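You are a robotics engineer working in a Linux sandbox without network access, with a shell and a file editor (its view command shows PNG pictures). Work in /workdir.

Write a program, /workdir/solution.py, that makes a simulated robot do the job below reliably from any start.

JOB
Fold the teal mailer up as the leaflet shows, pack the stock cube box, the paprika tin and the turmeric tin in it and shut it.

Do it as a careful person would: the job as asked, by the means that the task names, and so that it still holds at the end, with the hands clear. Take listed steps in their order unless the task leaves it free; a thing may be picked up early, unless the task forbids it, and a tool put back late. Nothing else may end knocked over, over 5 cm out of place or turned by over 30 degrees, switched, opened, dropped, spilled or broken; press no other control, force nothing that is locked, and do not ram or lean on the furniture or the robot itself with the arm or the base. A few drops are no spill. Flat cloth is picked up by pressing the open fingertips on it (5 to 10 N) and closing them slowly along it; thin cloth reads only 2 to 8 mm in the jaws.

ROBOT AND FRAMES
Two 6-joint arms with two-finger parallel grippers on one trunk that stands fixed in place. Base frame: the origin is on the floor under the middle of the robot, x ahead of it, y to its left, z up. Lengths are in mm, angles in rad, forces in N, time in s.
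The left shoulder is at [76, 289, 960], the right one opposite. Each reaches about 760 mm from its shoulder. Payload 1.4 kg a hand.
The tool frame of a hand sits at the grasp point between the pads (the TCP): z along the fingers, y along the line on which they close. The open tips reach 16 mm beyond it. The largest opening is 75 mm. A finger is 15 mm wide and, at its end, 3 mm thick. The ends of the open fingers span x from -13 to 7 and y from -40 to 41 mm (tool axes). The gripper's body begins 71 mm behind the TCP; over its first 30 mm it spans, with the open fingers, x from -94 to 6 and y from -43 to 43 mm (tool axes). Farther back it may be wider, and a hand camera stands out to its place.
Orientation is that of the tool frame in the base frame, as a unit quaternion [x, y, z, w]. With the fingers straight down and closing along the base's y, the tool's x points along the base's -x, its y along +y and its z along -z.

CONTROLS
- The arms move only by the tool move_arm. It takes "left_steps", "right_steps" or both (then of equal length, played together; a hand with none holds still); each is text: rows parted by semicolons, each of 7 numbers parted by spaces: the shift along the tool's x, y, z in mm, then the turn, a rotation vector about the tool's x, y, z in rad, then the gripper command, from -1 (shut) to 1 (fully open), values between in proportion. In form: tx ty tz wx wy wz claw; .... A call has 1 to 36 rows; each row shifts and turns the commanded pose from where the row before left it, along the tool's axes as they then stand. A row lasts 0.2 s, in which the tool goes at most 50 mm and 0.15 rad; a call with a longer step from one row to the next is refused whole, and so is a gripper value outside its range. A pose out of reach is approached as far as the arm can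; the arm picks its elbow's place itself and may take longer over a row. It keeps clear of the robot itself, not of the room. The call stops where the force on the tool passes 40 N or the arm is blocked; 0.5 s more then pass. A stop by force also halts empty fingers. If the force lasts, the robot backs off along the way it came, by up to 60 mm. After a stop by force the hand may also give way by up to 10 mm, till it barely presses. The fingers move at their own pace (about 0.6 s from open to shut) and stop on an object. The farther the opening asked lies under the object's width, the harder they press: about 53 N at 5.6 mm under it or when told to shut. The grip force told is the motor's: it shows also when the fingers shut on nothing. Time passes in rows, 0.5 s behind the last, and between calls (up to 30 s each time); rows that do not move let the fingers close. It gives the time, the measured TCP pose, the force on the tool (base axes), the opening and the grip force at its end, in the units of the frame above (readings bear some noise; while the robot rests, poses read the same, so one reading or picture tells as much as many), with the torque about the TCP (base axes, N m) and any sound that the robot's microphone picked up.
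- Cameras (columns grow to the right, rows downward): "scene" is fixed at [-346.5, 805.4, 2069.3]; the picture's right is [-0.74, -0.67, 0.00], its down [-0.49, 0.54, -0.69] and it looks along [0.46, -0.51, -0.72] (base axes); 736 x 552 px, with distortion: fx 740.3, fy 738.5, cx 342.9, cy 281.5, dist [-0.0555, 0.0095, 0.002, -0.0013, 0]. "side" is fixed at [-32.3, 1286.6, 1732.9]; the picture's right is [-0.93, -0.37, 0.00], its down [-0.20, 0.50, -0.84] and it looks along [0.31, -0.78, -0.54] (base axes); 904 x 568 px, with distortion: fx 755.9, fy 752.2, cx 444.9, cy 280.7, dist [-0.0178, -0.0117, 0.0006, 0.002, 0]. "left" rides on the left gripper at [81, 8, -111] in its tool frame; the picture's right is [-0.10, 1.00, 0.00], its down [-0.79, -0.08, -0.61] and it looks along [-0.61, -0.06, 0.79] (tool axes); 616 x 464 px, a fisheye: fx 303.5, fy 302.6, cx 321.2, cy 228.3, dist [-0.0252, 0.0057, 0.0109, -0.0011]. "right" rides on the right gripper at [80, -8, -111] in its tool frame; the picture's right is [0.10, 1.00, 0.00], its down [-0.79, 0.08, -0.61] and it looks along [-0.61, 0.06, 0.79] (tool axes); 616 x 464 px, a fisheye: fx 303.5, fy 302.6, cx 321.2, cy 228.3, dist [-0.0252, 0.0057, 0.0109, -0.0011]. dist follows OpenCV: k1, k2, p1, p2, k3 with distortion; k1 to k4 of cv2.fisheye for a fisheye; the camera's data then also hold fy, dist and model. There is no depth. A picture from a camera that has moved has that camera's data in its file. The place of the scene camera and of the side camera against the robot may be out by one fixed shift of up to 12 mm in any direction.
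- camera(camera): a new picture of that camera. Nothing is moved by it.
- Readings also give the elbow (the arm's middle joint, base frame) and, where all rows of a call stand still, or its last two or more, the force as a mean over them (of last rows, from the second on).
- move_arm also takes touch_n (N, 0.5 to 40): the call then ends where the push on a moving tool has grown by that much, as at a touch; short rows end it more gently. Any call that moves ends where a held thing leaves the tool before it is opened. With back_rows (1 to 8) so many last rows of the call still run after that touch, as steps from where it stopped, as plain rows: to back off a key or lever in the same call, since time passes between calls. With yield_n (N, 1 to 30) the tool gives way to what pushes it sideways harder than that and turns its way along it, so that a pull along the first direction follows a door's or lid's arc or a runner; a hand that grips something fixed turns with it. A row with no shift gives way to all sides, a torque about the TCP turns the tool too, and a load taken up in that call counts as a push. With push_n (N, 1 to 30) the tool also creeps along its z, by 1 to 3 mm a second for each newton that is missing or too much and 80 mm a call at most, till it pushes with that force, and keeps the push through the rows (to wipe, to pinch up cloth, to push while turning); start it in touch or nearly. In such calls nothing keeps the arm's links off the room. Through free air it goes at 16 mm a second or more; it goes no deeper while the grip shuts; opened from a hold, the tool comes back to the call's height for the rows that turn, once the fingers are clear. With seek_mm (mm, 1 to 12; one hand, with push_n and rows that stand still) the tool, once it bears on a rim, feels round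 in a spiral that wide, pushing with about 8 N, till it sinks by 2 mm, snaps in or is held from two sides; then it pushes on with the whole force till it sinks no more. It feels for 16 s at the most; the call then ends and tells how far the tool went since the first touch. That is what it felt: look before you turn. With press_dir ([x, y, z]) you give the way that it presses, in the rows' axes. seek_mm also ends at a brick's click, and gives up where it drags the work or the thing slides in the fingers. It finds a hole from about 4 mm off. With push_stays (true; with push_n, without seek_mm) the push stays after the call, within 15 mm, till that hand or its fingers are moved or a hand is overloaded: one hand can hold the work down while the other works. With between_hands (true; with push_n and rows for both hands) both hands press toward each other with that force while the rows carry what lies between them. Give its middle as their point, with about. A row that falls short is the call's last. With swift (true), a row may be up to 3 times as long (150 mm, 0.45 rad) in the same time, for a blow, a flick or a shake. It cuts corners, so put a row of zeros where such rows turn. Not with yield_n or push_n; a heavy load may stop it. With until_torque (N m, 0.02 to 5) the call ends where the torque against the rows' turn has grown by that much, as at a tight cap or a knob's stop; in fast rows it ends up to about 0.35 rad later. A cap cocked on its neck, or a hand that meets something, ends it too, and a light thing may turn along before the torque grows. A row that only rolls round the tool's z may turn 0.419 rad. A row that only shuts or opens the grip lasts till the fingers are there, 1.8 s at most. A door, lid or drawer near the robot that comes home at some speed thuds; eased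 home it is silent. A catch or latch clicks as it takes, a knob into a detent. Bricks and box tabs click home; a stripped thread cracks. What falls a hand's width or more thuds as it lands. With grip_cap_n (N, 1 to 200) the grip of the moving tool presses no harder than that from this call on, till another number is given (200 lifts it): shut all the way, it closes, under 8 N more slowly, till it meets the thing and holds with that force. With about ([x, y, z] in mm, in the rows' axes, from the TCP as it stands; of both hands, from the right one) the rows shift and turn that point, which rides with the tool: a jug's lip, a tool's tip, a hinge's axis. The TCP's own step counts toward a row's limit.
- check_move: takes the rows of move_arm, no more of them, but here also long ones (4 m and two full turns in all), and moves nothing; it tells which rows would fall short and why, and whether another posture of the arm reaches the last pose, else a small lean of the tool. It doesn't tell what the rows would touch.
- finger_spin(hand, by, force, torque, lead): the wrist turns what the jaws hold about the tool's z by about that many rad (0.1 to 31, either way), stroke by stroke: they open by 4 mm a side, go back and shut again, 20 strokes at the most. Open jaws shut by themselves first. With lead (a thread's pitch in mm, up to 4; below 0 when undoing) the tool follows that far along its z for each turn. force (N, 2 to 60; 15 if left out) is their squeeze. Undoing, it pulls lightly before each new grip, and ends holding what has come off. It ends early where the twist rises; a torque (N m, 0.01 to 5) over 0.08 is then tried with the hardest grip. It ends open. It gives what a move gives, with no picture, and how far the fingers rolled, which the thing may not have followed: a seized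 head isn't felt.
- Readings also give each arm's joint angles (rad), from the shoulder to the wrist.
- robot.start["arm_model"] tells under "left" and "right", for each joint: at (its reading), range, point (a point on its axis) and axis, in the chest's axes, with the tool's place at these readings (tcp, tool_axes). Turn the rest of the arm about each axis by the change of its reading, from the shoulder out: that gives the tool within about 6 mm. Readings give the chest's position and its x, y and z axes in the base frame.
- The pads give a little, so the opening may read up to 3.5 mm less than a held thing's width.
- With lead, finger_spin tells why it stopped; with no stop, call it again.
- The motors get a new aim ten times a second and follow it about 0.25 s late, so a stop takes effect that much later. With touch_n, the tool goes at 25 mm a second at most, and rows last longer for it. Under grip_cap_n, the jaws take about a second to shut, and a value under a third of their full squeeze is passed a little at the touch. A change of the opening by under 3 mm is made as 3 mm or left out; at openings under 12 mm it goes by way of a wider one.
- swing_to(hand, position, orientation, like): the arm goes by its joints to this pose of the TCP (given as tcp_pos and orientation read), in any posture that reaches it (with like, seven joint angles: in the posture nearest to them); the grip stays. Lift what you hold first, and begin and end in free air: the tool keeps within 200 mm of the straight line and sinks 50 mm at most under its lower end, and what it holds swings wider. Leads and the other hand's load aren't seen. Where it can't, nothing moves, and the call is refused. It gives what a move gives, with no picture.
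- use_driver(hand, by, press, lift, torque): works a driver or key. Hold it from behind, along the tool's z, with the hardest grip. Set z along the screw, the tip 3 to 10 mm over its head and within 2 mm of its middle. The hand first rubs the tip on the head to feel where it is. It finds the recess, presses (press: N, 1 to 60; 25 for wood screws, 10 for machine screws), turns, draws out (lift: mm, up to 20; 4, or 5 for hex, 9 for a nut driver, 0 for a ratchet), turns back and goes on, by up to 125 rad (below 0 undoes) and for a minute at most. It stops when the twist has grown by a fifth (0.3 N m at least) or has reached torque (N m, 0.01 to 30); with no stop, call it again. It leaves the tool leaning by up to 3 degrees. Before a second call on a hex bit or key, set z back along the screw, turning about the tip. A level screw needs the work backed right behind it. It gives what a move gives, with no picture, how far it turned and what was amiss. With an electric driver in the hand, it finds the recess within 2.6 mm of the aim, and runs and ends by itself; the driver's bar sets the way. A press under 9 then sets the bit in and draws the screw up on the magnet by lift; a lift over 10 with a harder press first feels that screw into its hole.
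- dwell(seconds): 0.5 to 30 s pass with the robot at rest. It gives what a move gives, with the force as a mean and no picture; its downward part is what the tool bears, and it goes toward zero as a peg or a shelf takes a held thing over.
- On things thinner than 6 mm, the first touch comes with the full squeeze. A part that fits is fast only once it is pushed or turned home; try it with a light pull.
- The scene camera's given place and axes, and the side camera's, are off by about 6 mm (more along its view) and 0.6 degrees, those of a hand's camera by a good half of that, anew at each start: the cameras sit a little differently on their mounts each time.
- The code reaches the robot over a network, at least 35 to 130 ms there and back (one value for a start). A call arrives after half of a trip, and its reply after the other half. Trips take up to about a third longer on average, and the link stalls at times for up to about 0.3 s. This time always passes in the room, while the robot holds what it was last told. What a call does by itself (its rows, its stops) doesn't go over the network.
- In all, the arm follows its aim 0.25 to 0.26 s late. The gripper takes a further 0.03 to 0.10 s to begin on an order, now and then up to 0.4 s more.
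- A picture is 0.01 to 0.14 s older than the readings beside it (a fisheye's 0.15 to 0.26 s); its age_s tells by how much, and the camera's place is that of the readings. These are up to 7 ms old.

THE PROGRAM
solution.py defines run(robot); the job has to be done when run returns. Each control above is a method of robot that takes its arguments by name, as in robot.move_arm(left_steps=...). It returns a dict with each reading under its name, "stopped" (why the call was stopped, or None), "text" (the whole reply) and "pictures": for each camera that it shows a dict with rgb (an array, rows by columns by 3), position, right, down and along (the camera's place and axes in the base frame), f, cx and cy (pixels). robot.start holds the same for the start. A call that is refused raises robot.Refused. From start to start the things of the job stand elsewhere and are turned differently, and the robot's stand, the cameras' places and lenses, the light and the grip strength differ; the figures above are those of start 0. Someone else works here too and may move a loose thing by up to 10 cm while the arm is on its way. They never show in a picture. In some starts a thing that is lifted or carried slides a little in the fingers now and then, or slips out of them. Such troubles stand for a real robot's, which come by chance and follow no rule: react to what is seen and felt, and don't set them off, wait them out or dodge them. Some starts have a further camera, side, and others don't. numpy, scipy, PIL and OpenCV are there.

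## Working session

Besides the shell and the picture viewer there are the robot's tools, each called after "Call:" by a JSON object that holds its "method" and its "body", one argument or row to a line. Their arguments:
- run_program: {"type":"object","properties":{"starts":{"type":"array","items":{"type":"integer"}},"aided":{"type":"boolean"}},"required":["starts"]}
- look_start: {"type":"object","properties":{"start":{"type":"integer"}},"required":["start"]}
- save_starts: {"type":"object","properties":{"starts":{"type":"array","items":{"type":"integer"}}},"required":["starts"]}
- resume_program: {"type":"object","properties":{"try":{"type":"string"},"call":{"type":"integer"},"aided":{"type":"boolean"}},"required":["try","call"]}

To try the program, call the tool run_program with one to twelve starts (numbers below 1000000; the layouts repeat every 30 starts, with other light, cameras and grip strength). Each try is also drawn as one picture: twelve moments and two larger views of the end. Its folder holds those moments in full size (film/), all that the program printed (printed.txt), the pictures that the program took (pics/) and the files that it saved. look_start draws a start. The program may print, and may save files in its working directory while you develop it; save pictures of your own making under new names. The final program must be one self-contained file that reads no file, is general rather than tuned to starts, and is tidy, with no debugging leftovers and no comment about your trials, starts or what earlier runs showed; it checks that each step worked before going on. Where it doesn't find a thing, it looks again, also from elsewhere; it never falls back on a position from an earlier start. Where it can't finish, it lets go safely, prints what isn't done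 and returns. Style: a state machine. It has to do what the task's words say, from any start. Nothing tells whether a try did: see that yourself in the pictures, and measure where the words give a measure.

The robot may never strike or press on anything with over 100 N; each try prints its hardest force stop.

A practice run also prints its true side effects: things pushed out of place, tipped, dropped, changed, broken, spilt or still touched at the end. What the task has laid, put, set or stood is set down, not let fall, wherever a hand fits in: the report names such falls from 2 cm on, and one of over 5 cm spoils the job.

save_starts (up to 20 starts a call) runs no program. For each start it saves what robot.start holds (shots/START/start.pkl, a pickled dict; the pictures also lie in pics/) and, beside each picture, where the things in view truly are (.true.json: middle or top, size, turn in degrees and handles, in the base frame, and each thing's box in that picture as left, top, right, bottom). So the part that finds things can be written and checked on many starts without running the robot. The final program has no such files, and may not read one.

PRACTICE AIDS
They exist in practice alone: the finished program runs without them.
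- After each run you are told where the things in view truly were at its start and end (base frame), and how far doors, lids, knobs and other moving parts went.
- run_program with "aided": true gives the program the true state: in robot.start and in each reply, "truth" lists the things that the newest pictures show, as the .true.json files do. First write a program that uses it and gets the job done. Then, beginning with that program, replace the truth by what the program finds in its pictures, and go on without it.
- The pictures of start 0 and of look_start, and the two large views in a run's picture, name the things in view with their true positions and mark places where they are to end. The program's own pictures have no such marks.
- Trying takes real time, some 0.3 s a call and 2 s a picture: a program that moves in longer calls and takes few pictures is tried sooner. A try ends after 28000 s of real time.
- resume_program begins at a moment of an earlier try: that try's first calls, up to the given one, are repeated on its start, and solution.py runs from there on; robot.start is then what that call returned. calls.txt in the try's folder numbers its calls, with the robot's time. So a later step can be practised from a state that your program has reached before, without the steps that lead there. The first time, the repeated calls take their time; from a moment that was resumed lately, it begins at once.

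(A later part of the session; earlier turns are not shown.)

```bash
cd /workdir; ls; wc -l src/*.py; cat mk.sh; cat src/a_geom.py src/c_arm.py
```

```text
e.py
g1.py
g2.py
g3.py
guard_data.pkl
guard_fit.pkl
lib.py
mk.sh
mont.py
off.py
old
parts.py
pics
rect.py
runs
shots
solution.py
src
start0
summ.py
top.py
x_cal.py
x_dev.py
x_pin2.py
x_pin3.py
x_pinch.py
x_util.py
  151 src/a_geom.py
  122 src/b_cam.py
  164 src/c_arm.py
   69 src/d_flat.py
   94 src/e_model.py
  145 src/f_room.py
   87 src/g_hands.py
  122 src/h_folds.py
   69 src/z_dev.py
 1023 total
#!/bin/bash
# mk.sh exp.py : experiment program = library + aids + experiment
cat src/[a-y]_*.py src/z_dev.py "$@" > solution.py
import numpy as np
import cv2
from scipy.ndimage import map_coordinates
from scipy.optimize import least_squares
from scipy.spatial import ConvexHull
from scipy.spatial.transform import Rotation


# ---------------------------------------------------------------- geometry

def vec(*values):
    return np.array(values, float)


def unit(v):
    return np.asarray(v, float) / np.linalg.norm(v)


def turn(rotvec):
    return cv2.Rodrigues(np.asarray(rotvec, float))[0]


def rotvec(R):
    return Rotation.from_matrix(R).as_rotvec()


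def rx(degrees):
    return turn([np.radians(degrees), 0, 0])


def ry(degrees):
    return turn([0, np.radians(degrees), 0])


def rz(degrees):
    return turn([0, 0, np.radians(degrees)])


def pose(R=None, p=(0, 0, 0)):
    T = np.eye(4)
    if R is not None:
        T[:3, :3] = R
    T[:3, 3] = p
    return T


def nudge(x):
    """The pose made of a shift x[:3] and a rotation vector x[3:6]."""
    return pose(turn(x[3:6]), x[:3])


def inverse(T):
    return pose(T[:3, :3].T, -T[:3, :3].T @ T[:3, 3])


def carry(T, points):
    return np.asarray(points, float) @ T[:3, :3].T + T[:3, 3]


def blend(A, B, t):
    w = rotvec(A[:3, :3].T @ B[:3, :3])
    return pose(A[:3, :3] @ turn(w * t), A[:3, 3] * (1 - t) + B[:3, 3] * t)


def apart(A, B):
    """Distance in mm and angle in rad between two poses."""
    cosine = (np.trace(A[:3, :3].T @ B[:3, :3]) - 1) / 2
    return np.linalg.norm(A[:3, 3] - B[:3, 3]), np.arccos(np.clip(cosine, -1, 1))


def sind(degrees):
    return np.sin(np.radians(degrees))


def cosd(degrees):
    return np.cos(np.radians(degrees))


# ---------------------------------------------------------------- kinematics

SIDE = {'left': 1, 'right': -1}
OTHER = {'left': 'right', 'right': 'left'}
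DOWN = np.diag([-1.0, 1.0, -1.0])
TIP = vec(0, 0, 16)
LIMITS = np.array([[-2.583, 3.019], [-1.536, 2.059], [0.42, 3.054],
                   [-1.536, 1.536], [0.035, 3.107], [-2.059, 2.059]])


class Chain:
    """One arm as built: joint axes with all joints at zero, and both ways of solving it."""

    def __init__(self, side):
        y = 300.0 * side
        self.side = side
        self.shoulder = vec(60, y, 960)
        self.points = np.array([[60, y, 919], [80, y, 960], [80, y, 1224],
                                [20, y, 1469], [20, y, 1543], [20, y, 1543]])
        self.axes = np.array([[0, 0, -side], [0, 1, 0], [0, 1, 0],
                              [0, 1, 0], [-side, 0, 0], [0, 1, 0]], float)
        self.tool = pose(np.array([[1, 0, 0], [0, 0, -side], [0, side, 0]]),
                         [64, y - 166.3 * side, 1543])

    def links(self, q):
        """How each link has moved from where it is with all joints at zero."""
        T, moved = np.eye(4), []
        for p, a, angle in zip(self.points, self.axes, q):
            R = turn(a * angle)
            T = T @ pose(R, p - R @ p)
            moved.append(T)
        return np.array(moved)

    def forward(self, q):
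        """The tool's pose, and a point on each joint's axis with its direction."""
        moved = self.links(q)
        R = moved[:, :3, :3]
        return (moved[5] @ self.tool, (R @ self.points[..., None])[..., 0] + moved[:, :3, 3],
                (R @ self.axes[..., None])[..., 0])

    def solve(self, T):
        """Joint angles for a tool pose; beyond reach the elbow comes out past its limit."""
        x, z, upper, lower = T[:3, 0], T[:3, 2], 264.0, 252.24
        wrist = T[:3, 3] - 44 * x - 166.3 * z - self.shoulder
        heading = np.arctan2(wrist[1], wrist[0])
        out = vec(np.cos(heading), np.sin(heading), 0)
        lean = np.arccos(np.clip(-self.side * (z[1] * out[0] - z[0] * out[1]), -1, 1))
        pitch = np.arctan2(z @ out, z[2]) % (2 * np.pi)
        r, h = wrist @ out - 20 - 74 * np.sin(pitch), wrist[2] - 74 * np.cos(pitch)
        cosine = (r * r + h * h - upper ** 2 - lower ** 2) / (2 * upper * lower)
        bend = np.arccos(max(cosine, -1)) if cosine <= 1 else 1 - cosine
        lift = np.arctan2(r, h) - np.arctan2(lower * np.sin(bend), upper + lower * np.cos(bend))
        elbow = bend + np.arctan2(60, 245)
        level = out * np.cos(pitch) - vec(0, 0, np.sin(pitch))
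        roll = -self.side * np.arctan2(-T[:3, 1] @ level, level @ x)
        return vec(-self.side * heading, lift, elbow, pitch - lift - elbow, lean, roll)

    def load(self, q):
        """Roughly the torque of the arm's own weight on each joint, in N m."""
        T, points, axes = self.forward(q)
        masses = ((1, (points[1] + points[2]) / 2, 1.2), (2, (points[2] + points[3]) / 2, 0.9),
                  (3, points[4], 0.8), (5, carry(T, (-34, 0, -96)), 0.75))
        torque = np.zeros(6)
        for last, at, kg in masses:
            arm = at - points[:last + 1]
            a = axes[:last + 1]
            torque[:last + 1] += 0.00981 * kg * (a[:, 1] * arm[:, 0] - a[:, 0] * arm[:, 1])
        return torque


def leeway(q):
    """How far the nearest joint is from its limit, in rad."""
    return min((q - LIMITS[:, 0]).min(), (LIMITS[:, 1] - q).min())


# ---------------------------------------------------------------- arms

FRICTION = np.radians([0.22, 0.72, 0.42, 0.30, 0.38, 0.32])
STIFFNESS = vec(80, 80, 80, 40, 15, 15)
ERROR_SIZE = np.r_[np.radians([1.0, 1.5, 1.5, 3, 3, 5]), [4, 4, 4], np.radians([0.5, 0.5, 0.5]),
                   np.radians([0.01, 0.1, 0.2, 0.4, 0.4, 0.1]), np.radians([0.08] * 6)]


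class Trouble(Exception):
    """A step did not work out."""


class Arm:
    """One arm with its calibration. Poses are true poses; joint angles are the motors' readings."""

    def __init__(self, hand, reading):
        self.hand = hand
        self.chain = Chain(SIDE[hand])
        self.errors = np.zeros(len(ERROR_SIZE))
        self.mount = MOUNTS[hand]
        self.note(reading)
        self.rebase()
        self.claw = float(np.clip(self.width / 37.5 - 1, -1, 1))

    def note(self, reading):
        self.read = pose(Rotation.from_quat(reading[self.hand + '_orientation']).as_matrix(),
                         reading[self.hand + '_tcp_pos'])
        self.q = np.delete(reading[self.hand + '_joint angles'], 2)
        self.width = reading[self.hand + '_gripper_width']
        self.force = vec(*reading[self.hand + '_ft_force'])

    def rebase(self):
        """Take the place where the arm stands for its command."""
        self.sent, self.aim = self.read, self.q.copy()
        self.lead, self.push = np.zeros(6), np.zeros(4)

    def strain(self):
        """On which side of its play each joint lies, from -1 to 1."""
        return np.clip((self.chain.solve(self.sent) - self.q) / (0.5 * FRICTION), -1, 1)

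    def stand(self, errors):
        return pose(p=self.chain.shoulder) @ nudge(errors[6:12]) @ pose(p=-self.chain.shoulder)

    def true_pose(self, q, strain, errors=None, load=None):
        e = self.errors if errors is None else errors
        load = self.chain.load(q) if load is None else load
        return self.stand(e) @ self.chain.forward(q + e[:6] + e[12:18] * load + e[18:] * strain)[0]

    def joints_for(self, T):
        e = self.errors
        q = self.chain.solve(inverse(self.stand(e)) @ T) - e[:6]
        return q - e[12:18] * self.chain.load(q)

    @property
    def now(self):
        return self.true_pose(self.q, self.strain())

    @property
    def meant(self):
        return self.true_pose(self.aim, np.zeros(6))

    def order(self, q, push):
        """The pose to command so that the joints come to q while the fingertips push with a force."""
        self.lead = np.clip(self.lead + (q - self.aim) / np.radians(0.12), -1, 1)
        self.aim, self.push = q, push
        T, points, axes = self.chain.forward(q)
        torque = np.cross(axes, carry(T, TIP + (0, push[3], 0)) - points) @ push[:3] / 1000
        return self.chain.forward(q + (FRICTION - self.errors[18:]) * self.lead + torque / STIFFNESS)[0]


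class Step:
    """A waypoint: a tool pose, the force that the fingertips exert there, and the opening in mm."""

    def __init__(self, T, push=(0, 0, 0), width=None, offset=0.0, speed=None):
        self.T, self.push, self.width, self.speed = T, vec(*push, offset), width, speed


class Body:
    """Both arms, moved along paths of true poses."""

    def __init__(self, robot):
        self.robot = robot
        self.reading = robot.start
        self.arms = {hand: Arm(hand, robot.start) for hand in SIDE}
        self.sounds = []

    def __getitem__(self, hand):
        return self.arms[hand]

    def hear(self, reading):
        self.reading = reading
        for arm in self.arms.values():
            arm.note(reading)
        self.sounds += [line for line in reading['text'].split('\n') if 'sound' in line or 'heard' in line]

    def play(self, rows, **options):
        """Play rows of (joints, push, claw) for each hand; False if the robot stopped the move."""
        orders = {}
        for hand, path in rows.items():
            orders[hand] = [(self[hand].order(q, push), claw) for q, push, claw in path]
        fine = {hand: [] for hand in rows}
        last = {hand: self[hand].sent for hand in rows}
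        for i in range(len(next(iter(orders.values())))):
            gaps = [apart(last[hand], orders[hand][i][0]) for hand in rows]
            parts = int(max(max(mm / 48, rad / 0.145) for mm, rad in gaps)) + 1
            for hand in rows:
                T, claw = orders[hand][i]
                fine[hand] += [(blend(last[hand], T, (k + 1) / parts), claw) for k in range(parts)]
                last[hand] = T
        for first in range(0, len(next(iter(fine.values()))), 36):
            steps = {}
            for hand, path in fine.items():
                arm, text = self[hand], []
                for T, claw in path[first:first + 36]:
                    D = inverse(arm.sent) @ T
                    text.append(' '.join(f'{v:.5f}' for v in (*D[:3, 3], *rotvec(D[:3, :3]), claw)))
                    arm.sent, arm.claw = T, claw
                steps[hand + '_steps'] = ';'.join(text)
            self.hear(self.robot.move_arm(**steps, **options))
            short = [line for line in self.reading['text'].split('\n') if 'out of reach' in line]
            if self.reading['stopped'] or short:
                for hand in rows:
                    self[hand].rebase()
                if short:
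                    raise Trouble(short[0])
                return False
        return True

    def move(self, paths, speed=90, spin=0.6, by_joints=False, **options):
        """Take hands through lists of waypoints, in step with each other."""
        paths = {hand: [s if isinstance(s, Step) else Step(s) for s in (p if isinstance(p, list) else [p])]
                 for hand, p in paths.items()}
        rows = {hand: [] for hand in paths}
        last = {hand: (self[hand].meant, self[hand].aim, self[hand].push, self[hand].claw) for hand in paths}
        for i in range(max(map(len, paths.values()))):
            goals = {hand: path[min(i, len(path) - 1)] for hand, path in paths.items()}
            count = 1
            for hand, goal in goals.items():
                mm, rad = apart(last[hand][0], goal.T)
                newton = np.linalg.norm((goal.push - last[hand][2])[:3])
                pace = goal.speed or speed
                count = max(count, int(np.ceil(max((mm + newton) / pace, rad / spin, newton / 15) / 0.2)))
            for hand, goal in goals.items():
                T, q, push, claw = last[hand]
                end = self[hand].joints_for(goal.T)
                shut = claw if goal.width is None else float(np.clip(goal.width / 37.5 - 1, -1, 1))
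                for t in np.arange(1, count + 1) / count:
                    joints = q + (end - q) * t if by_joints else self[hand].joints_for(blend(T, goal.T, t))
                    if leeway(joints) < min(0.0, leeway(q)):
                        raise Trouble(f'the {hand} hand cannot reach {np.round(goal.T[:3, 3])}')
                    rows[hand].append((joints, push + (goal.push - push) * t, claw + (shut - claw) * t))
                last[hand] = (goal.T, end, goal.push, shut)
        return self.play(rows, **options)

    def look(self, camera):
        view = View(self.robot.camera(camera=camera)['pictures'][camera])
        view.name = camera
        if camera in SIDE:
            arm = self[camera]
            view.q, view.strain, view.width = arm.q.copy(), arm.strain(), arm.width
            view.pose = arm.now @ arm.mount
        return view
```

```bash
cd /workdir; cat src/e_model.py src/f_room.py
```

```text
# ---------------------------------------------------------------- the mailer

def mirror(points):
    return [(u, -v) for u, v in points[::-1]]


def cut_panels():
    """Name: parent, hinge and outline of each panel in the flat blank (u to the lid, v to the left)."""
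    panels = {}

    def add(name, parent, origin, heading, outline):
        panels[name] = (parent, pose(rz(heading), (*origin, 1.5)), np.array(outline, float))

    for name, parent, u, half in (
            ('floor', None, 0, [(-59, 98.2), (59, 98.2)]),
            ('front', 'floor', -59, [(-107, 3), (-110, 7), (-117, 10), (-117, 95), (-59, 95)]),
            ('back', 'floor', 59, [(59, 95), (117, 95)]),
            ('lid', 'back', 117, [(117, 88), (231.5, 88)]),
            ('flap', 'lid', 231.5, [(231.5, 83), (265, 83), (277, 77), (283, 63)])):
        add(name, parent, (u, 0), 180 * (u < 0), half + mirror(half))
    ear = [(64, 95), (64, 148), (66, 150), (99, 150), (112, 127), (114.5, 95)]
    for name, parent, v, outline in (
            ('front ear', 'front', 95, [(-u, v) for u, v in ear[::-1]]),
            ('back ear', 'back', 95, ear),
            ('outer', 'floor', 98.2, [(-60, 98.2), (-60, 156.3), (60, 156.3), (60, 98.2)]),
            ('top', 'outer', 156.3, [(-57, 156.3), (-56, 163.2), (56, 163.2), (57, 156.3)]),
            ('inner', 'top', 163.2, [(-56, 163.2), (-53, 219), (53, 219), (56, 163.2)]),
            ('wing', 'lid', 87, [(121, 87), (125, 101), (135, 114), (150, 126), (167, 136), (207, 136), (224, 87)])):
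        for hand, s in SIDE.items():
            add(f'{hand} {name}', parent if parent in panels else f'{hand} {parent}', (0, s * v), 90 * s,
                outline if s > 0 else mirror(outline))
    return panels


PANELS = cut_panels()


def rim(outline, spacing):
    """Points round an outline, with the direction of the edge at each."""
    points, along = [], []
    for a, b in zip(outline, np.roll(outline, -1, 0)):
        count = int(np.ceil(np.linalg.norm(b - a) / spacing))
        points += list(a + np.arange(count)[:, None] / count * (b - a))
        along += [unit(b - a)] * count
    return np.array(points), np.array(along)


def cover(outline, height):
    """Points on an outline and spread over its inside."""
    low, high = outline.min(0), outline.max(0)
    grid = [(u, v) for u in np.arange(low[0] + 9, high[0], 13) for v in np.arange(low[1] + 9, high[1], 13)
            if cv2.pointPolygonTest(outline.astype(np.float32), (float(u), float(v)), True) > 4]
    points = np.vstack([rim(outline, 6)[0], np.reshape(grid, (-1, 2))])
    return np.c_[points, np.full(len(points), height)]


COVERS = {name: cover(panel[2], 1.5) for name, panel in PANELS.items()}


class Mailer:
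    """Where the mailer is (x, y, yaw in degrees) and how far each panel is folded."""

    def __init__(self, place, angles=None):
        self.place = vec(*place)
        self.angles = dict(angles or dict.fromkeys(PANELS, 0.0))
        self.frame = frame_of(self.place)
        self.folds, self.points = {None: self.frame}, None

    def bent(self, changes):
        return Mailer(self.place, {**self.angles, **changes})

    def fold(self, name):
        """The pose that takes a panel from the flat blank to where it is in the room."""
        if name not in self.folds:
            parent, hinge, _ = PANELS[name]
            self.folds[name] = self.fold(parent) @ hinge @ pose(ry(-self.angles[name])) @ inverse(hinge)
        return self.folds[name]

    def spot(self, name, u, v, w=0.0):
        """A point of a panel: w is 0 on its outer face and 3 on its inner face."""
        return carry(self.fold(name), (u, v, w))

    def inward(self, name):
        return self.fold(name)[:3, 2]

    def way(self, u, v, w):
        return self.frame[:3, :3] @ vec(u, v, w)

    def cloud(self):
        if self.points is None:
            self.points = np.vstack([carry(self.fold(name), COVERS[name]) for name in PANELS])
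        return self.points


# ---------------------------------------------------------------- keeping clear

def block(xs, ys, zs):
    return [(x, y, z) for x in xs for y in ys for z in zs]


def faces(corners):
    return np.unique(ConvexHull(corners).equations.round(4), axis=0)


FINGERTIP = np.array(block((-5, 6), (0, 3), (16,)), float)
FINGER = np.vstack([FINGERTIP, block((-33, 6), (0, 10), (-21,)), block((-75, 6), (0, 26), (-62, -71))])
PALM = np.array(block((-94, 6), (0, 43), (-56, -101)), float)
CAMERA = np.array(block((74, 102), (0, 20), (-95, -138)) + block((0,), (0, 8), (-117, -130)), float)
SOLIDS = [faces(FINGER), faces(PALM * (1, 2, 1) - (0, 43, 0)), faces(np.vstack([CAMERA, CAMERA * (1, -1, 1)]))]
FINGER_BALLS = np.array([(4, 1, 18, 5), (5, 10, -21, 5), (-33, 10, -17, 5), (-4, 27, -62, 5),
                         (-62, 17, -47, 6), (-93, 18, -58, 5)], float)
HAND_BALLS = np.array([(x, s * y, z, r) for s in (-1, 1) for x, y, z, r in
                       ((1, 38, -80, 4), (-93, 32, -79, 7), (-40, 42, -89, 6), (-22, 12, -86, 26), (-66, 12, -86, 26))]
                      + [(90, 0, -126, 18), (86, 0, -102, 9), (48, 0, -123, 9), (17, 0, -124, 8),
                         (-45, 0, -122, 32), (-45, 0, -157, 32)], float)
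WRIST_BALLS = np.array([(17, 7, 1538, 41), (-46, 1, 1541, 36), (13, 0, 1482, 47)], float)
FOREARM_BALLS = np.array([(15, -6, 1467, 44), (31, -3, 1422, 28), (28, 0, 1390, 30), (28, 0, 1360, 31),
                          (33, -10, 1310, 34), (38, -30, 1266, 40)], float)
RADII = np.concatenate([b[:, 3] for b in (FINGER_BALLS, FINGER_BALLS, HAND_BALLS, WRIST_BALLS, FOREARM_BALLS)])
TRUNK_FRONT, TRUNK_LOW, TRUNK_HIGH = 161.0, 789.0, 867.0


def balls(chain, q, width):
    """Centres of the balls that stand for an arm and its hand."""
    moved, s = chain.links(q), chain.side
    finger = FINGER_BALLS[:, :3] + (0, width / 2, 0)
    return np.vstack([carry(moved[5] @ chain.tool, np.vstack([finger, finger * (1, -1, 1), HAND_BALLS[:, :3]])),
                      carry(moved[3], (WRIST_BALLS[:, :3] + (0, 300, 0)) * (1, s, 1)),
                      carry(moved[2], (FOREARM_BALLS[:, :3] + (0, 300, 0)) * (1, s, 1))])


def gap_between(a, b):
    return (np.sqrt(((a[:, None] - b[None]) ** 2).sum(2)) - RADII[:, None] - RADII[None]).min()


def gap_to_points(T, width, points, ease):
    """The hand's distance from points; near the fingertips, which are meant to touch, it counts as more."""
    P = (points - T[:3, 3]) @ T[:3, :3]
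    P = P[(np.abs(P[:, 1]) < 85) & (np.abs(P[:, 0]) < 125) & (P[:, 2] < 40) & (P[:, 2] > -165)]
    if not len(P):
        return 25.0
    Q = np.c_[P[:, 0], np.abs(P[:, 1]) - width / 2, P[:, 2]]
    gaps = [(X @ F[:, :3].T + F[:, 3]).max(1) for X, F in zip((Q, P, P), SOLIDS)]
    gaps[0] += np.maximum(0, ease * (1 - np.linalg.norm(Q - TIP, axis=1) / 32))
    return min(g.min() for g in gaps)


def gap_to_table(T, width):
    corners = np.vstack([FINGER[4:] + (0, width / 2, 0), PALM, CAMERA])
    return (corners[:, [0, 2]] @ T[2, [0, 2]] - np.abs(corners[:, 1] * T[2, 1])).min() + T[2, 3] - TABLE


class Room:
    """What the arms have to keep clear of."""

    def __init__(self, body):
        self.body = body
        self.far = 900.0
        self.things = np.zeros((0, 3))

    def gaps(self, hand, T, width, mailer, ease=20.0, q=None):
        """Margins in mm (joint limits, trunk, leaflet, table, mailer, goods), and the arm's balls."""
        arm = self.body[hand]
        q = arm.chain.solve(T) - arm.errors[:6] if q is None else q
        centres = balls(arm.chain, q, width)
        x, z = centres[:, 0], centres[:, 2]
        trunk = np.hypot(np.maximum(x - TRUNK_FRONT, 0), np.maximum(z - TRUNK_HIGH, 0))
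        trunk += np.minimum(np.maximum(x - TRUNK_FRONT, z - TRUNK_HIGH), 0)
        cloud = mailer.cloud()
        tall = cloud[::3][cloud[::3, 2] > TABLE + 45]
        card = gap_to_points(T, width, cloud, ease) - 1.5
        if len(tall):
            card = min(card, (np.sqrt(((centres[-11:, None] - tall) ** 2).sum(2)).min(1) - RADII[-11:]).min())
        return vec(120 * leeway(q), (trunk - RADII).min() - 4, (self.far + 0.4 * (z - TABLE) - x - RADII).min() + 5,
                   gap_to_table(T, width), card, gap_to_points(T, width, self.things, 4.0)), centres

    def standing(self, hand):
        arm = self.body[hand]
        return balls(arm.chain, arm.aim, arm.width)

    def margins(self, moments):
        """Margins of moments, each a mailer and the steps that one hand or both are at."""
        out, idle = [], {}
        for mailer, steps in moments:
            centres = {}
            for hand in SIDE:
                if hand in steps:
                    gaps, centres[hand] = self.gaps(hand, steps[hand].T, steps[hand].width, mailer)
                    out += list(gaps)
                else:
                    centres[hand] = idle[hand] = idle[hand] if hand in idle else self.standing(hand)
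            out.append(gap_between(*centres.values()) - 6)
        return np.array(out)

    def best(self, build, free, tries=350):
        """Choose free values, given as (usual, spread), so that the moments built from them keep clear."""
        usual, spread = np.array(list(free.values()), float).T
        rng = np.random.default_rng(0)

        def cost(x):
            margins = self.margins(build(dict(zip(free, usual + spread * x))))
            tight = np.maximum(0, 14 - margins) / 7
            return (tight ** 2).sum() / 4 + tight.max() ** 3 + 0.25 * (x ** 2).sum() + (x ** 4).sum() / 4, margins.min()
        x, size = np.zeros(len(free)), 0.4
        least, margin = cost(x)
        for _ in range(tries):
            trial = x + size * rng.normal(size=len(x)) * (rng.random(len(x)) < 0.5)
            value, gap = cost(trial)
            if value < least:
                x, least, margin, size = trial, value, gap, min(0.7, size * 1.4)
            else:
                size = max(0.06, size * 0.96)
        return dict(zip(free, usual + spread * x)), margin

    def route(self, hand, goal, width, mailer):
        """Poses by which a hand gets to a goal, moving by its joints."""
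        arm, other = self.body[hand], self.standing(OTHER[hand])
        start, rng = arm.meant, np.random.default_rng(0)
        widths = {round(width), round(arm.width)}

        def margin(q):
            T = arm.true_pose(q, np.zeros(6))
            found = [self.gaps(hand, T, w, mailer, 0.0, q) for w in widths]
            return min(min(gaps[1:].min(), gaps[0] + 12, gap_between(centres, other) - 6) for gaps, centres in found)
        first, last = arm.aim, arm.joints_for(goal)
        need = min(14.0, margin(first) - 2, margin(last) - 2)
        for attempt in range(150):
            size = min(attempt * 12, 200)
            shifts = np.abs(rng.normal(size=(2, 3))) * size * (-0.25, 0.4 * SIDE[hand], 0.8)
            shifts[:, 0] += rng.normal(size=2) * 0.3 * size
            vias = [[], [pose(p=shifts[0]) @ blend(start, goal, 0.5)],
                    [pose(p=shifts[0]) @ start, pose(p=shifts[1]) @ goal]][min(attempt, 1 + attempt % 2)]
            joints = [first] + [arm.joints_for(T) for T in vias] + [last]
            if all(margin(a + (b - a) * t) >= need for a, b in zip(joints, joints[1:])
                   for t in np.linspace(0, 1, 2 + int(np.abs(b - a).max() / 0.06))[1:]):
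                return vias + [goal]
        raise Trouble(f'no clear way for the {hand} hand')
```

```bash
cd /workdir; cat src/g_hands.py src/h_folds.py src/z_dev.py x_dev.py off.py
```

```text
# ---------------------------------------------------------------- working with the hands

UP = vec(0, 0, 1)


def attitude(mailer, heading, back, left):
    """A hand that points down, is turned by a heading and then leans to the mailer's back and left."""
    return mailer.frame[:3, :3] @ turn(np.radians([-left, back, 0])) @ rz(heading) @ DOWN


def between(A, B, t):
    return blend(pose(A), pose(B), float(np.clip(t, 0, 1)))[:3, :3]


def touching(R, point, towards, width=0.0, finger=0):
    """The pose in which the shut tips, or the tip of one finger (+1 or -1), bear on a point from a direction."""
    corners = FINGERTIP + (0, width / 2, 0)
    corners = (corners * (1, finger, 1) if finger else np.vstack([corners, corners * (1, -1, 1)])) @ R.T
    middle = corners.mean(0)
    return pose(R, point - middle - towards * ((corners - middle) @ towards).max())


def shifted(T, by):
    return pose(p=by) @ T


def drawn_back(T, mm):
    return T @ pose(p=(0, 0, -mm))


class Hands:
    """Planned moves of the two hands round the mailer."""

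    def __init__(self, body):
        self.body, self.room, self.mailer = body, Room(body), None

    def travel(self, hand, goal, width):
        arm = self.body[hand]
        vias = self.room.route(hand, goal, width, self.mailer)
        if not self.body.move({hand: [Step(T, width=width) for T in vias]}, speed=200, spin=0.7, by_joints=True):
            raise Trouble(f'the {hand} hand met something on its way')

    def rest(self, hand):
        s, (x, y, _) = SIDE[hand], self.mailer.place
        place = vec(290, s * max(s * y + 250, 200), 930)
        self.travel(hand, pose(rz(-45 * s) @ ry(-5) @ DOWN, place), 0.0)

    def holding(self, p, u, v, newton, name='floor'):
        """Steps that bring the shut tips down on the floor: above it, just over it, and pressing."""
        m = self.mailer
        R = attitude(m, p['hold heading'], p['hold back'], p['hold left'])
        T = touching(R, m.spot(name, u, v, 3.0), -UP)
        return [Step(shifted(drawn_back(T, 30), 40 * UP), width=0.0), Step(shifted(T, 4 * UP), width=0.0),
                Step(T, -newton * UP, width=0.0)]

    def fold(self, hand, build, free, hold, speed=45):
        """One hand holds the floor down while the other goes in, dwells at the last step of that, and comes out."""
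        other = OTHER[hand]

        def moments(p):
            down, inward, outward = build(p)
            path = inward + outward
            return [(path[0][0], {hand: path[0][1], other: down[0]})] + [
                (m, {hand: step, other: down[2]}) for m, step in path[1:]] + [(path[-1][0], {hand: path[-1][1], other: down[0]})]
        p, margin = self.room.best(moments, free)
        self.plan = p, margin, moments(p)
        if self.body.robot is None:
            return
        print('plan', {k: round(v) for k, v in p.items()}, round(margin, 1))
        down, inward, outward = build(p)
        self.travel(other, down[0].T, 0.0)
        self.travel(hand, inward[0][1].T, inward[0][1].width)
        self.body.move({other: down[1:]}, speed=70)
        self.play(hand, [step for _, step in inward[1:]], speed)
        self.body.robot.dwell(seconds=hold)
        self.note('held')
        self.play(hand, [step for _, step in outward], 70)
        self.body.move({other: down[1::-1]}, speed=70)
        self.mailer = outward[-1][0]

    def play(self, hand, steps, speed):
        self.body.move({hand: steps}, speed=speed)

    def note(self, tag):
        pass


# ---------------------------------------------------------------- the folds

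K = 6.0


def springs_to(angle):
    """Where a crease comes to rest after it has been held at an angle."""
    return max(0.0, 0.62 * angle - 4)


def holder(hand, heading, back, out, spread=(35, 15, 15)):
    s = SIDE[hand]
    return dict(zip(('hold heading', 'hold back', 'hold left'), zip((s * heading, back, s * out), spread)))


class Folds(Hands):

    def pinch_up(self, hand, name, at, length, behind, hinge_of=None, top=23, squeeze=10, press=22):
        """Kink a flat panel up: one fingertip pins the card behind its crease, the other pad lifts its edge."""
        m = self.mailer
        hinge = m.frame @ PANELS[hinge_of or name][1]
        out = hinge[:3, 0]
        crease = hinge[:3, 3] + hinge[:3, 1] * (hinge[:3, 1] @ (m.spot('floor', *at) - hinge[:3, 3]))
        pin = crease - behind * out + 1.5 * UP
        wide = min(75.0, length + behind + 7)

        def build(p):
            def placed(roll, width):
                edge = out * cosd(roll) + UP * sind(roll)
                y, z = p['way'] * edge, out * sind(roll) - UP * cosd(roll)
                R = np.c_[np.cross(y, z), y, z] @ ry(-p['tilt'])
                corner = vec(6 if p['tilt'] > 0 else -5, -p['way'] * (width / 2 + 3 * (roll > 0)), 16)
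                return pose(R, pin - 3 * out * (roll > 0) - R @ corner)

            def lifted(angle, force):
                dx = length * cosd(angle) + 1.5 * sind(angle) + behind
                dy = length * sind(angle) - 1.5 * cosd(angle) - 1.5
                width = np.hypot(dx, dy)
                return Step(placed(np.degrees(np.arctan2(dy, dx)), width), -force * UP, width, -p['way'] * width / 2)
            slant = -np.degrees(4 / wide)
            seat = placed(slant, wide)
            lift = [lifted(a, press) for a in np.linspace(4, top, 5)]
            return ([Step(shifted(seat, mm * UP), width=wide) for mm in (45, 4)] + [Step(seat, -8 * UP, wide)],
                    Step(placed(slant, length + behind), -press * UP, length + behind, -p['way'] * wide * 0.35), lift,
                    [lifted(0.5 * top, 8)])
        plans = []
        for way in (-1, 1):
            def moments(p):
                down, _, lift, _ = build({**p, 'way': way})
                return [(m, {hand: down[0]}), (m, {hand: down[2]}), (m.bent({name: top}), {hand: lift[-1]})]
            p, margin = self.room.best(moments, {'tilt': (0, 20)}, 40)
            plans.append((min(margin, 7) - abs(p['tilt']) / 20, way, p))
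        margin, way, p = max(plans)
        self.plan = p, margin, []
        if self.body.robot is None:
            return
        print('pinch', name, way, p, margin)
        down, shut, lift, lower = build({**p, 'way': way})
        self.travel(hand, down[0].T, wide)
        self.body.move({hand: down[1:]}, speed=50)
        for step in [shut] + lift + lower:
            step.width = length + behind - 9
        self.body.move({hand: [shut] * 6 + lift}, spin=0.4, grip_cap_n=squeeze)
        self.note('lifted')
        self.body.robot.dwell(seconds=2.5)
        self.note('held')
        free = Step(lower[0].T, -8 * UP, wide, lower[0].push[3])
        self.body.move({hand: lower + [free] * 3 + [Step(shifted(free.T, 45 * UP))]}, spin=0.4, grip_cap_n=200)
        self.mailer = m.bent({name: 7.0})

    def drag(self, hand, place):
        """Press both fingertips on the floor and slide the mailer to a place."""
        m, goal = self.mailer, Mailer(place, self.mailer.angles)
        pull = 9 * np.tanh(np.linalg.norm(goal.place[:2] - m.place[:2]) / 5) * unit(goal.frame[:3, 3] - m.frame[:3, 3] + 1e-6)

        def build(p):
            def at(t, lift=0.0, push=(0, 0, 0)):
                there = Mailer(m.place + t * (goal.place - m.place), m.angles)
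                R = attitude(there, p['heading'], 0, 0) @ ry(-p['tilt'])
                return there, Step(shifted(touching(R, there.spot('floor', p['u'], p['v'], 3.0), -UP, 70), lift * UP), push, 70)
            path = [at(0, 70), at(0, 4), at(0, 0, -20 * UP)] + [at(t, 0, pull - 20 * UP) for t in (0.05, 0.5, 1)]
            return path + [at(1, 0, -20 * UP), at(1), at(1, 70)]
        p, margin = self.room.best(lambda p: [(there, {hand: step}) for there, step in build(p)],
                                   {'heading': (0, 60), 'tilt': (0, 10), 'u': (0, 20), 'v': (0, 30)}, 120)
        steps = [step for _, step in build(p)]
        self.travel(hand, steps[0].T, 70)
        self.body.move({hand: steps[1:]}, speed=60, spin=0.4)
        self.mailer = goal

    def raise_front(self, top=147):
        m, start = self.mailer, self.mailer.angles['front']

        def build(p):
            first = attitude(m, p['heading'], p['back'], p['left'])
            last = attitude(m, p['heading'], p['end back'], p['end left'])
            v, inward = p['v'], []
            edge = m.spot('front', -117, v)
            slope = np.tan(np.radians(-p['back']))
            foot = touching(first, edge + m.way(slope * (edge[2] - TABLE - 1.5), 0, 0), m.way(1, 0, 0), 75, -1)
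            foot[2, 3] = touching(first, edge * (1, 1, 0) + TABLE * UP, -UP, 75, -1)[2, 3]
            for by, press, speed in (((-30, 0, 40), 0, None), ((-10, 0, 6), 0, None), ((-4, 0, 0), 1, 10)):
                inward.append((m, Step(shifted(foot, m.way(*by)), -press * UP, 75, -37, speed)))
            inward.append((m, Step(foot, m.way(6, 0, -1), 75, -37, 10)))
            for angle, under in ((start + 12, 1), (35, 3), (50, 5)):
                bent = m.bent({'front': angle})
                push = 5 * m.way(1, 0, 0) + K * (0.38 * angle + 6) / 58 * bent.inward('front')
                inward.append((bent, Step(shifted(foot, bent.spot('front', -117 + under, v) - edge), push, 75, -37)))
            states = [m.bent({'front': a}) for a in np.linspace(70, top, 6)]
            for k, bent in enumerate(states):
                width = max(26, 66 - 14 * k)
                T = touching(between(first, last, (k + 1) / 3), bent.spot('front', -59 - 45, v), bent.inward('front'), width, -1)
                inward.append((bent, Step(T, K * (0.38 * bent.angles['front'] + 6) / 45 * bent.inward('front'), width, -width / 2)))
            rest = m.bent({'front': springs_to(top)})
            outward = [(bent, Step(step.T, width=step.width)) for bent, step in inward[-2:-5:-1]]
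            away = shifted(inward[-6][1].T, m.way(0, 0, 3))
            outward += [(rest, Step(away, width=66)), (rest, Step(shifted(away, m.way(-5, 10, 55)), width=66))]
            return self.holding(p, p['hold u'], p['hold v'], 22), inward, outward
        free = {'heading': (-90, 3), 'back': (-35, 5), 'left': (0, 3), 'end back': (-10, 15), 'end left': (25, 15),
                'v': (35, 12), 'hold u': (30, 10), 'hold v': (-20, 15), **holder('right', -70, 0, 35)}
        self.fold('left', build, free, 8)


# ---- development aids
import pickle, os, sys
np.set_printoptions(precision=1, suppress=True, linewidth=200)
SHORT={'front wall':'F','back wall':'B','left front ear':'eLF','right front ear':'eRF','left back ear':'eLB','right back ear':'eRB','left outer wall':'oL','right outer wall':'oR','left wall top':'tL','right wall top':'tR','left inner wall':'iL','right inner wall':'iR','lid':'lid','left lid wing':'wL','right lid wing':'wR','tuck flap':'flap'}
def truth(r):
    return {t['name'].replace('teal mailer ',''):t for t in r.get('truth') or []}
def tline(r):
    T=truth(r);m=T.get('teal mailer');s=''
    if m: s=f"M({m['centre'][0]:.0f},{m['centre'][1]:.0f},{m['centre'][2]:.0f},{m['yaw']+90:.0f},t{m['tilt']})"
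    return s+' '+' '.join(f"{k}={T[n]['now']:.1f}" for n,k in SHORT.items() if n in T and abs(T[n]['now'])>=.3)
class Counted:
    def __init__(s,robot,n=0): s._r=robot;s.n=n;s.start=robot.start;s.Refused=robot.Refused;s.last=robot.start
    def __getattr__(s,k):
        f=getattr(s._r,k)
        def g(**a):
            s.n+=1;s.last=f(**a);return s.last
        return g
def checkpoint(name,body,**more):
    r=body.robot;body.robot=None;rd=body.reading;body.reading=None
    pickle.dump(dict(n=r.n,arms={h:{k:v for k,v in a.__dict__.items() if k!='chain'} for h,a in body.arms.items()},**more),open(f'ck_{name}.pkl','wb'));body.robot=r;body.reading=rd
    print(f'CHECKPOINT {name} call {r.n}')
def restore(robot,path):
    d=pickle.load(open('/workdir/runs/'+path,'rb'));robot=Counted(robot,d['n'])
    if 'left_tcp_pos' not in robot.start: robot.start=robot.dwell(seconds=0.5)
    body=Body(robot)
    for h in SIDE: body[h].__dict__.update(d['arms'][h])
    for h in SIDE: body[h].push=np.r_[body[h].push,0][:4]
    return body,d
TN={'front':'front wall','back':'back wall','lid':'lid','flap':'tuck flap'}
for h_ in SIDE: TN.update({f'{h_} front ear':f'{h_} front ear',f'{h_} back ear':f'{h_} back ear',f'{h_} outer':f'{h_} outer wall',f'{h_} top':f'{h_} wall top',f'{h_} inner':f'{h_} inner wall',f'{h_} wing':f'{h_} lid wing'})
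def true_mailer(r,m):
    T=truth(r);A=dict(m.angles)
    for n,t in TN.items():
        if t in T: A[n]=T[t]['now']
    if 'teal mailer' not in T: return Mailer(m.place,A)
    c=T['teal mailer'];pl=vec(*c['centre'][:2],(c['yaw']+180)%180-90);z=Mailer((0,0,0),A);P=[(0,0)];Q=[c['centre'][:2]]
    for n,t in TN.items():
        if t in T and n not in('lid','flap') and 'wing' not in n and all(TN[q] in T for q in TN if q in (PANELS[n][0],)):
            o=PANELS[n][1][:3,3].copy()
            if 'ear' in n: o[0]=np.sign(o[0])*89
            P.append(carry(z.fold(n),o)[:2]);Q.append(T[t]['pivot'][:2])
    P,Q=np.array(P),np.array(Q)
    x=least_squares(lambda x:np.r_[(P@rz(x[2])[:2,:2].T+x[:2]-Q).ravel(),x[2]-pl[2]],pl,loss='soft_l1').x
    return Mailer(x,A)
def mline(m): return f'({m.place[0]:.1f},{m.place[1]:.1f},{m.place[2]:.1f}) '+' '.join(f"{SHORT[TN[n]]}={a:.0f}" for n,a in m.angles.items() if abs(a)>.5)
def draw(moments,out,body=None):
    from PIL import Image,ImageDraw
    views=[np.array([[0,-1,0],[-1,0,0],[0,0,1.]]),np.array([[0,-1,0],[0,0,-1],[-1,0,0.]]),np.array([[-1,0,0],[0,0,-1],[0,1,0.]])]
    S=.62;W,H=400,290;im=Image.new('RGB',(W*3,H*len(moments)),'white');d=ImageDraw.Draw(im)
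    for i,(m,steps) in enumerate(moments):
        for j,V in enumerate(views):
            c=m.frame[:3,3]+(0,0,130 if j else 0);f=lambda P:((np.asarray(P)-c)@V.T)*S+(W*j+W/2,H*i+H/2+(30 if j else 0),0);polys=[]
            for n,(_,_,o) in PANELS.items(): polys.append((f(carry(m.fold(n),np.c_[o,o[:,0]*0+1.5])),(90,200,190)))
            for h,s in steps.items():
                col=(255,150,150) if h=='left' else (150,150,255);F=FINGER+(0,s.width/2,0)
                for X in(F,F*(1,-1,1),np.vstack([PALM,PALM*(1,-1,1)]),np.vstack([CAMERA,CAMERA*(1,-1,1)])):
                    P=f(carry(s.T,X));polys.append((P[ConvexHull(P[:,:2],qhull_options='QJ').vertices],col))
                ch=Chain(SIDE[h]);B=f(balls(ch,ch.solve(s.T),s.width))
                for p,r in zip(B[-11:],RADII[-11:]*S): d.ellipse([p[0]-r,p[1]-r,p[0]+r,p[1]+r],outline=col)
            for P,col in sorted(polys,key=lambda t:t[0][:,2].mean()): d.polygon([tuple(p[:2]) for p in P],fill=col,outline='black')
    im.save(out)
def explain(room,moments):
    N='joint trunk easel table card goods'.split()
    for i,(m,steps) in enumerate(moments):
        g=room.margins([(m,steps)]);names=[f'{h[0]}:{n}' for h in SIDE if h in steps for n in N]+['arms']
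        s=' '.join(f'{n}={v:.0f}' for n,v in zip(names,g) if v<8)
        if s: print('  ',i,s)
class Dev(Folds):
    slow=False
    def note(s,tag):
        print('  ',tag,tline(s.body.robot.last),s.body.reading['stopped'] or '',*s.body.sounds);s.body.sounds.clear()
    def play(s,hand,steps,speed):
        if not s.slow: s.body.move({hand:steps},speed=speed);return s.note('moved')
        for k,st in enumerate(steps):
            s.body.move({hand:[st]},speed=speed);a=s.body[hand];I=inverse(s.mailer.frame)
            s.note(f"{k} tip{carry(I@a.now,TIP)} off{I[:3,:3]@(carry(a.now,TIP)-carry(st.T,TIP))} w{a.width:.0f} F{I[:3,:3]@a.force}")
    def sync(s,cams=('scene','side')):
        for c in cams:
            s.body.look(c);s.mailer=true_mailer(s.body.robot.last,s.mailer)
        print('STATE',mline(s.mailer))
    def save(s,name): checkpoint(name,s.body,place=s.mailer.place,angles=s.mailer.angles)
def resume(robot,path):
    b,d=restore(robot,path);j=Dev(b);j.mailer=Mailer(d['place'],d.get('angles'));j.room.far=700;return j
exec(open('lib.py').read());exec(open('src/z_dev.py').read());exec(open('x_dev.py').read())
import time
st=pickle.load(open('shots/11/start.pkl','rb'))
class R_: start=st
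def offline(place,angles={},far=None):
    b=Body(R_);b.robot=None;j=Dev(b);j.mailer=Mailer(place).bent(angles);j.room.far=far or place[0]+300
    for h in SIDE: b[h].aim=b[h].chain.solve(pose(DOWN,(270,450*SIDE[h],950)));b[h].width=0
    return j
def show(j,idx=None,out='/tmp/plan.png'):
    p,margin,M=j.plan;print({k:round(v) for k,v in p.items()},round(margin,1));explain(j.room,M)
    if idx: draw([M[i] for i in idx],out)
```

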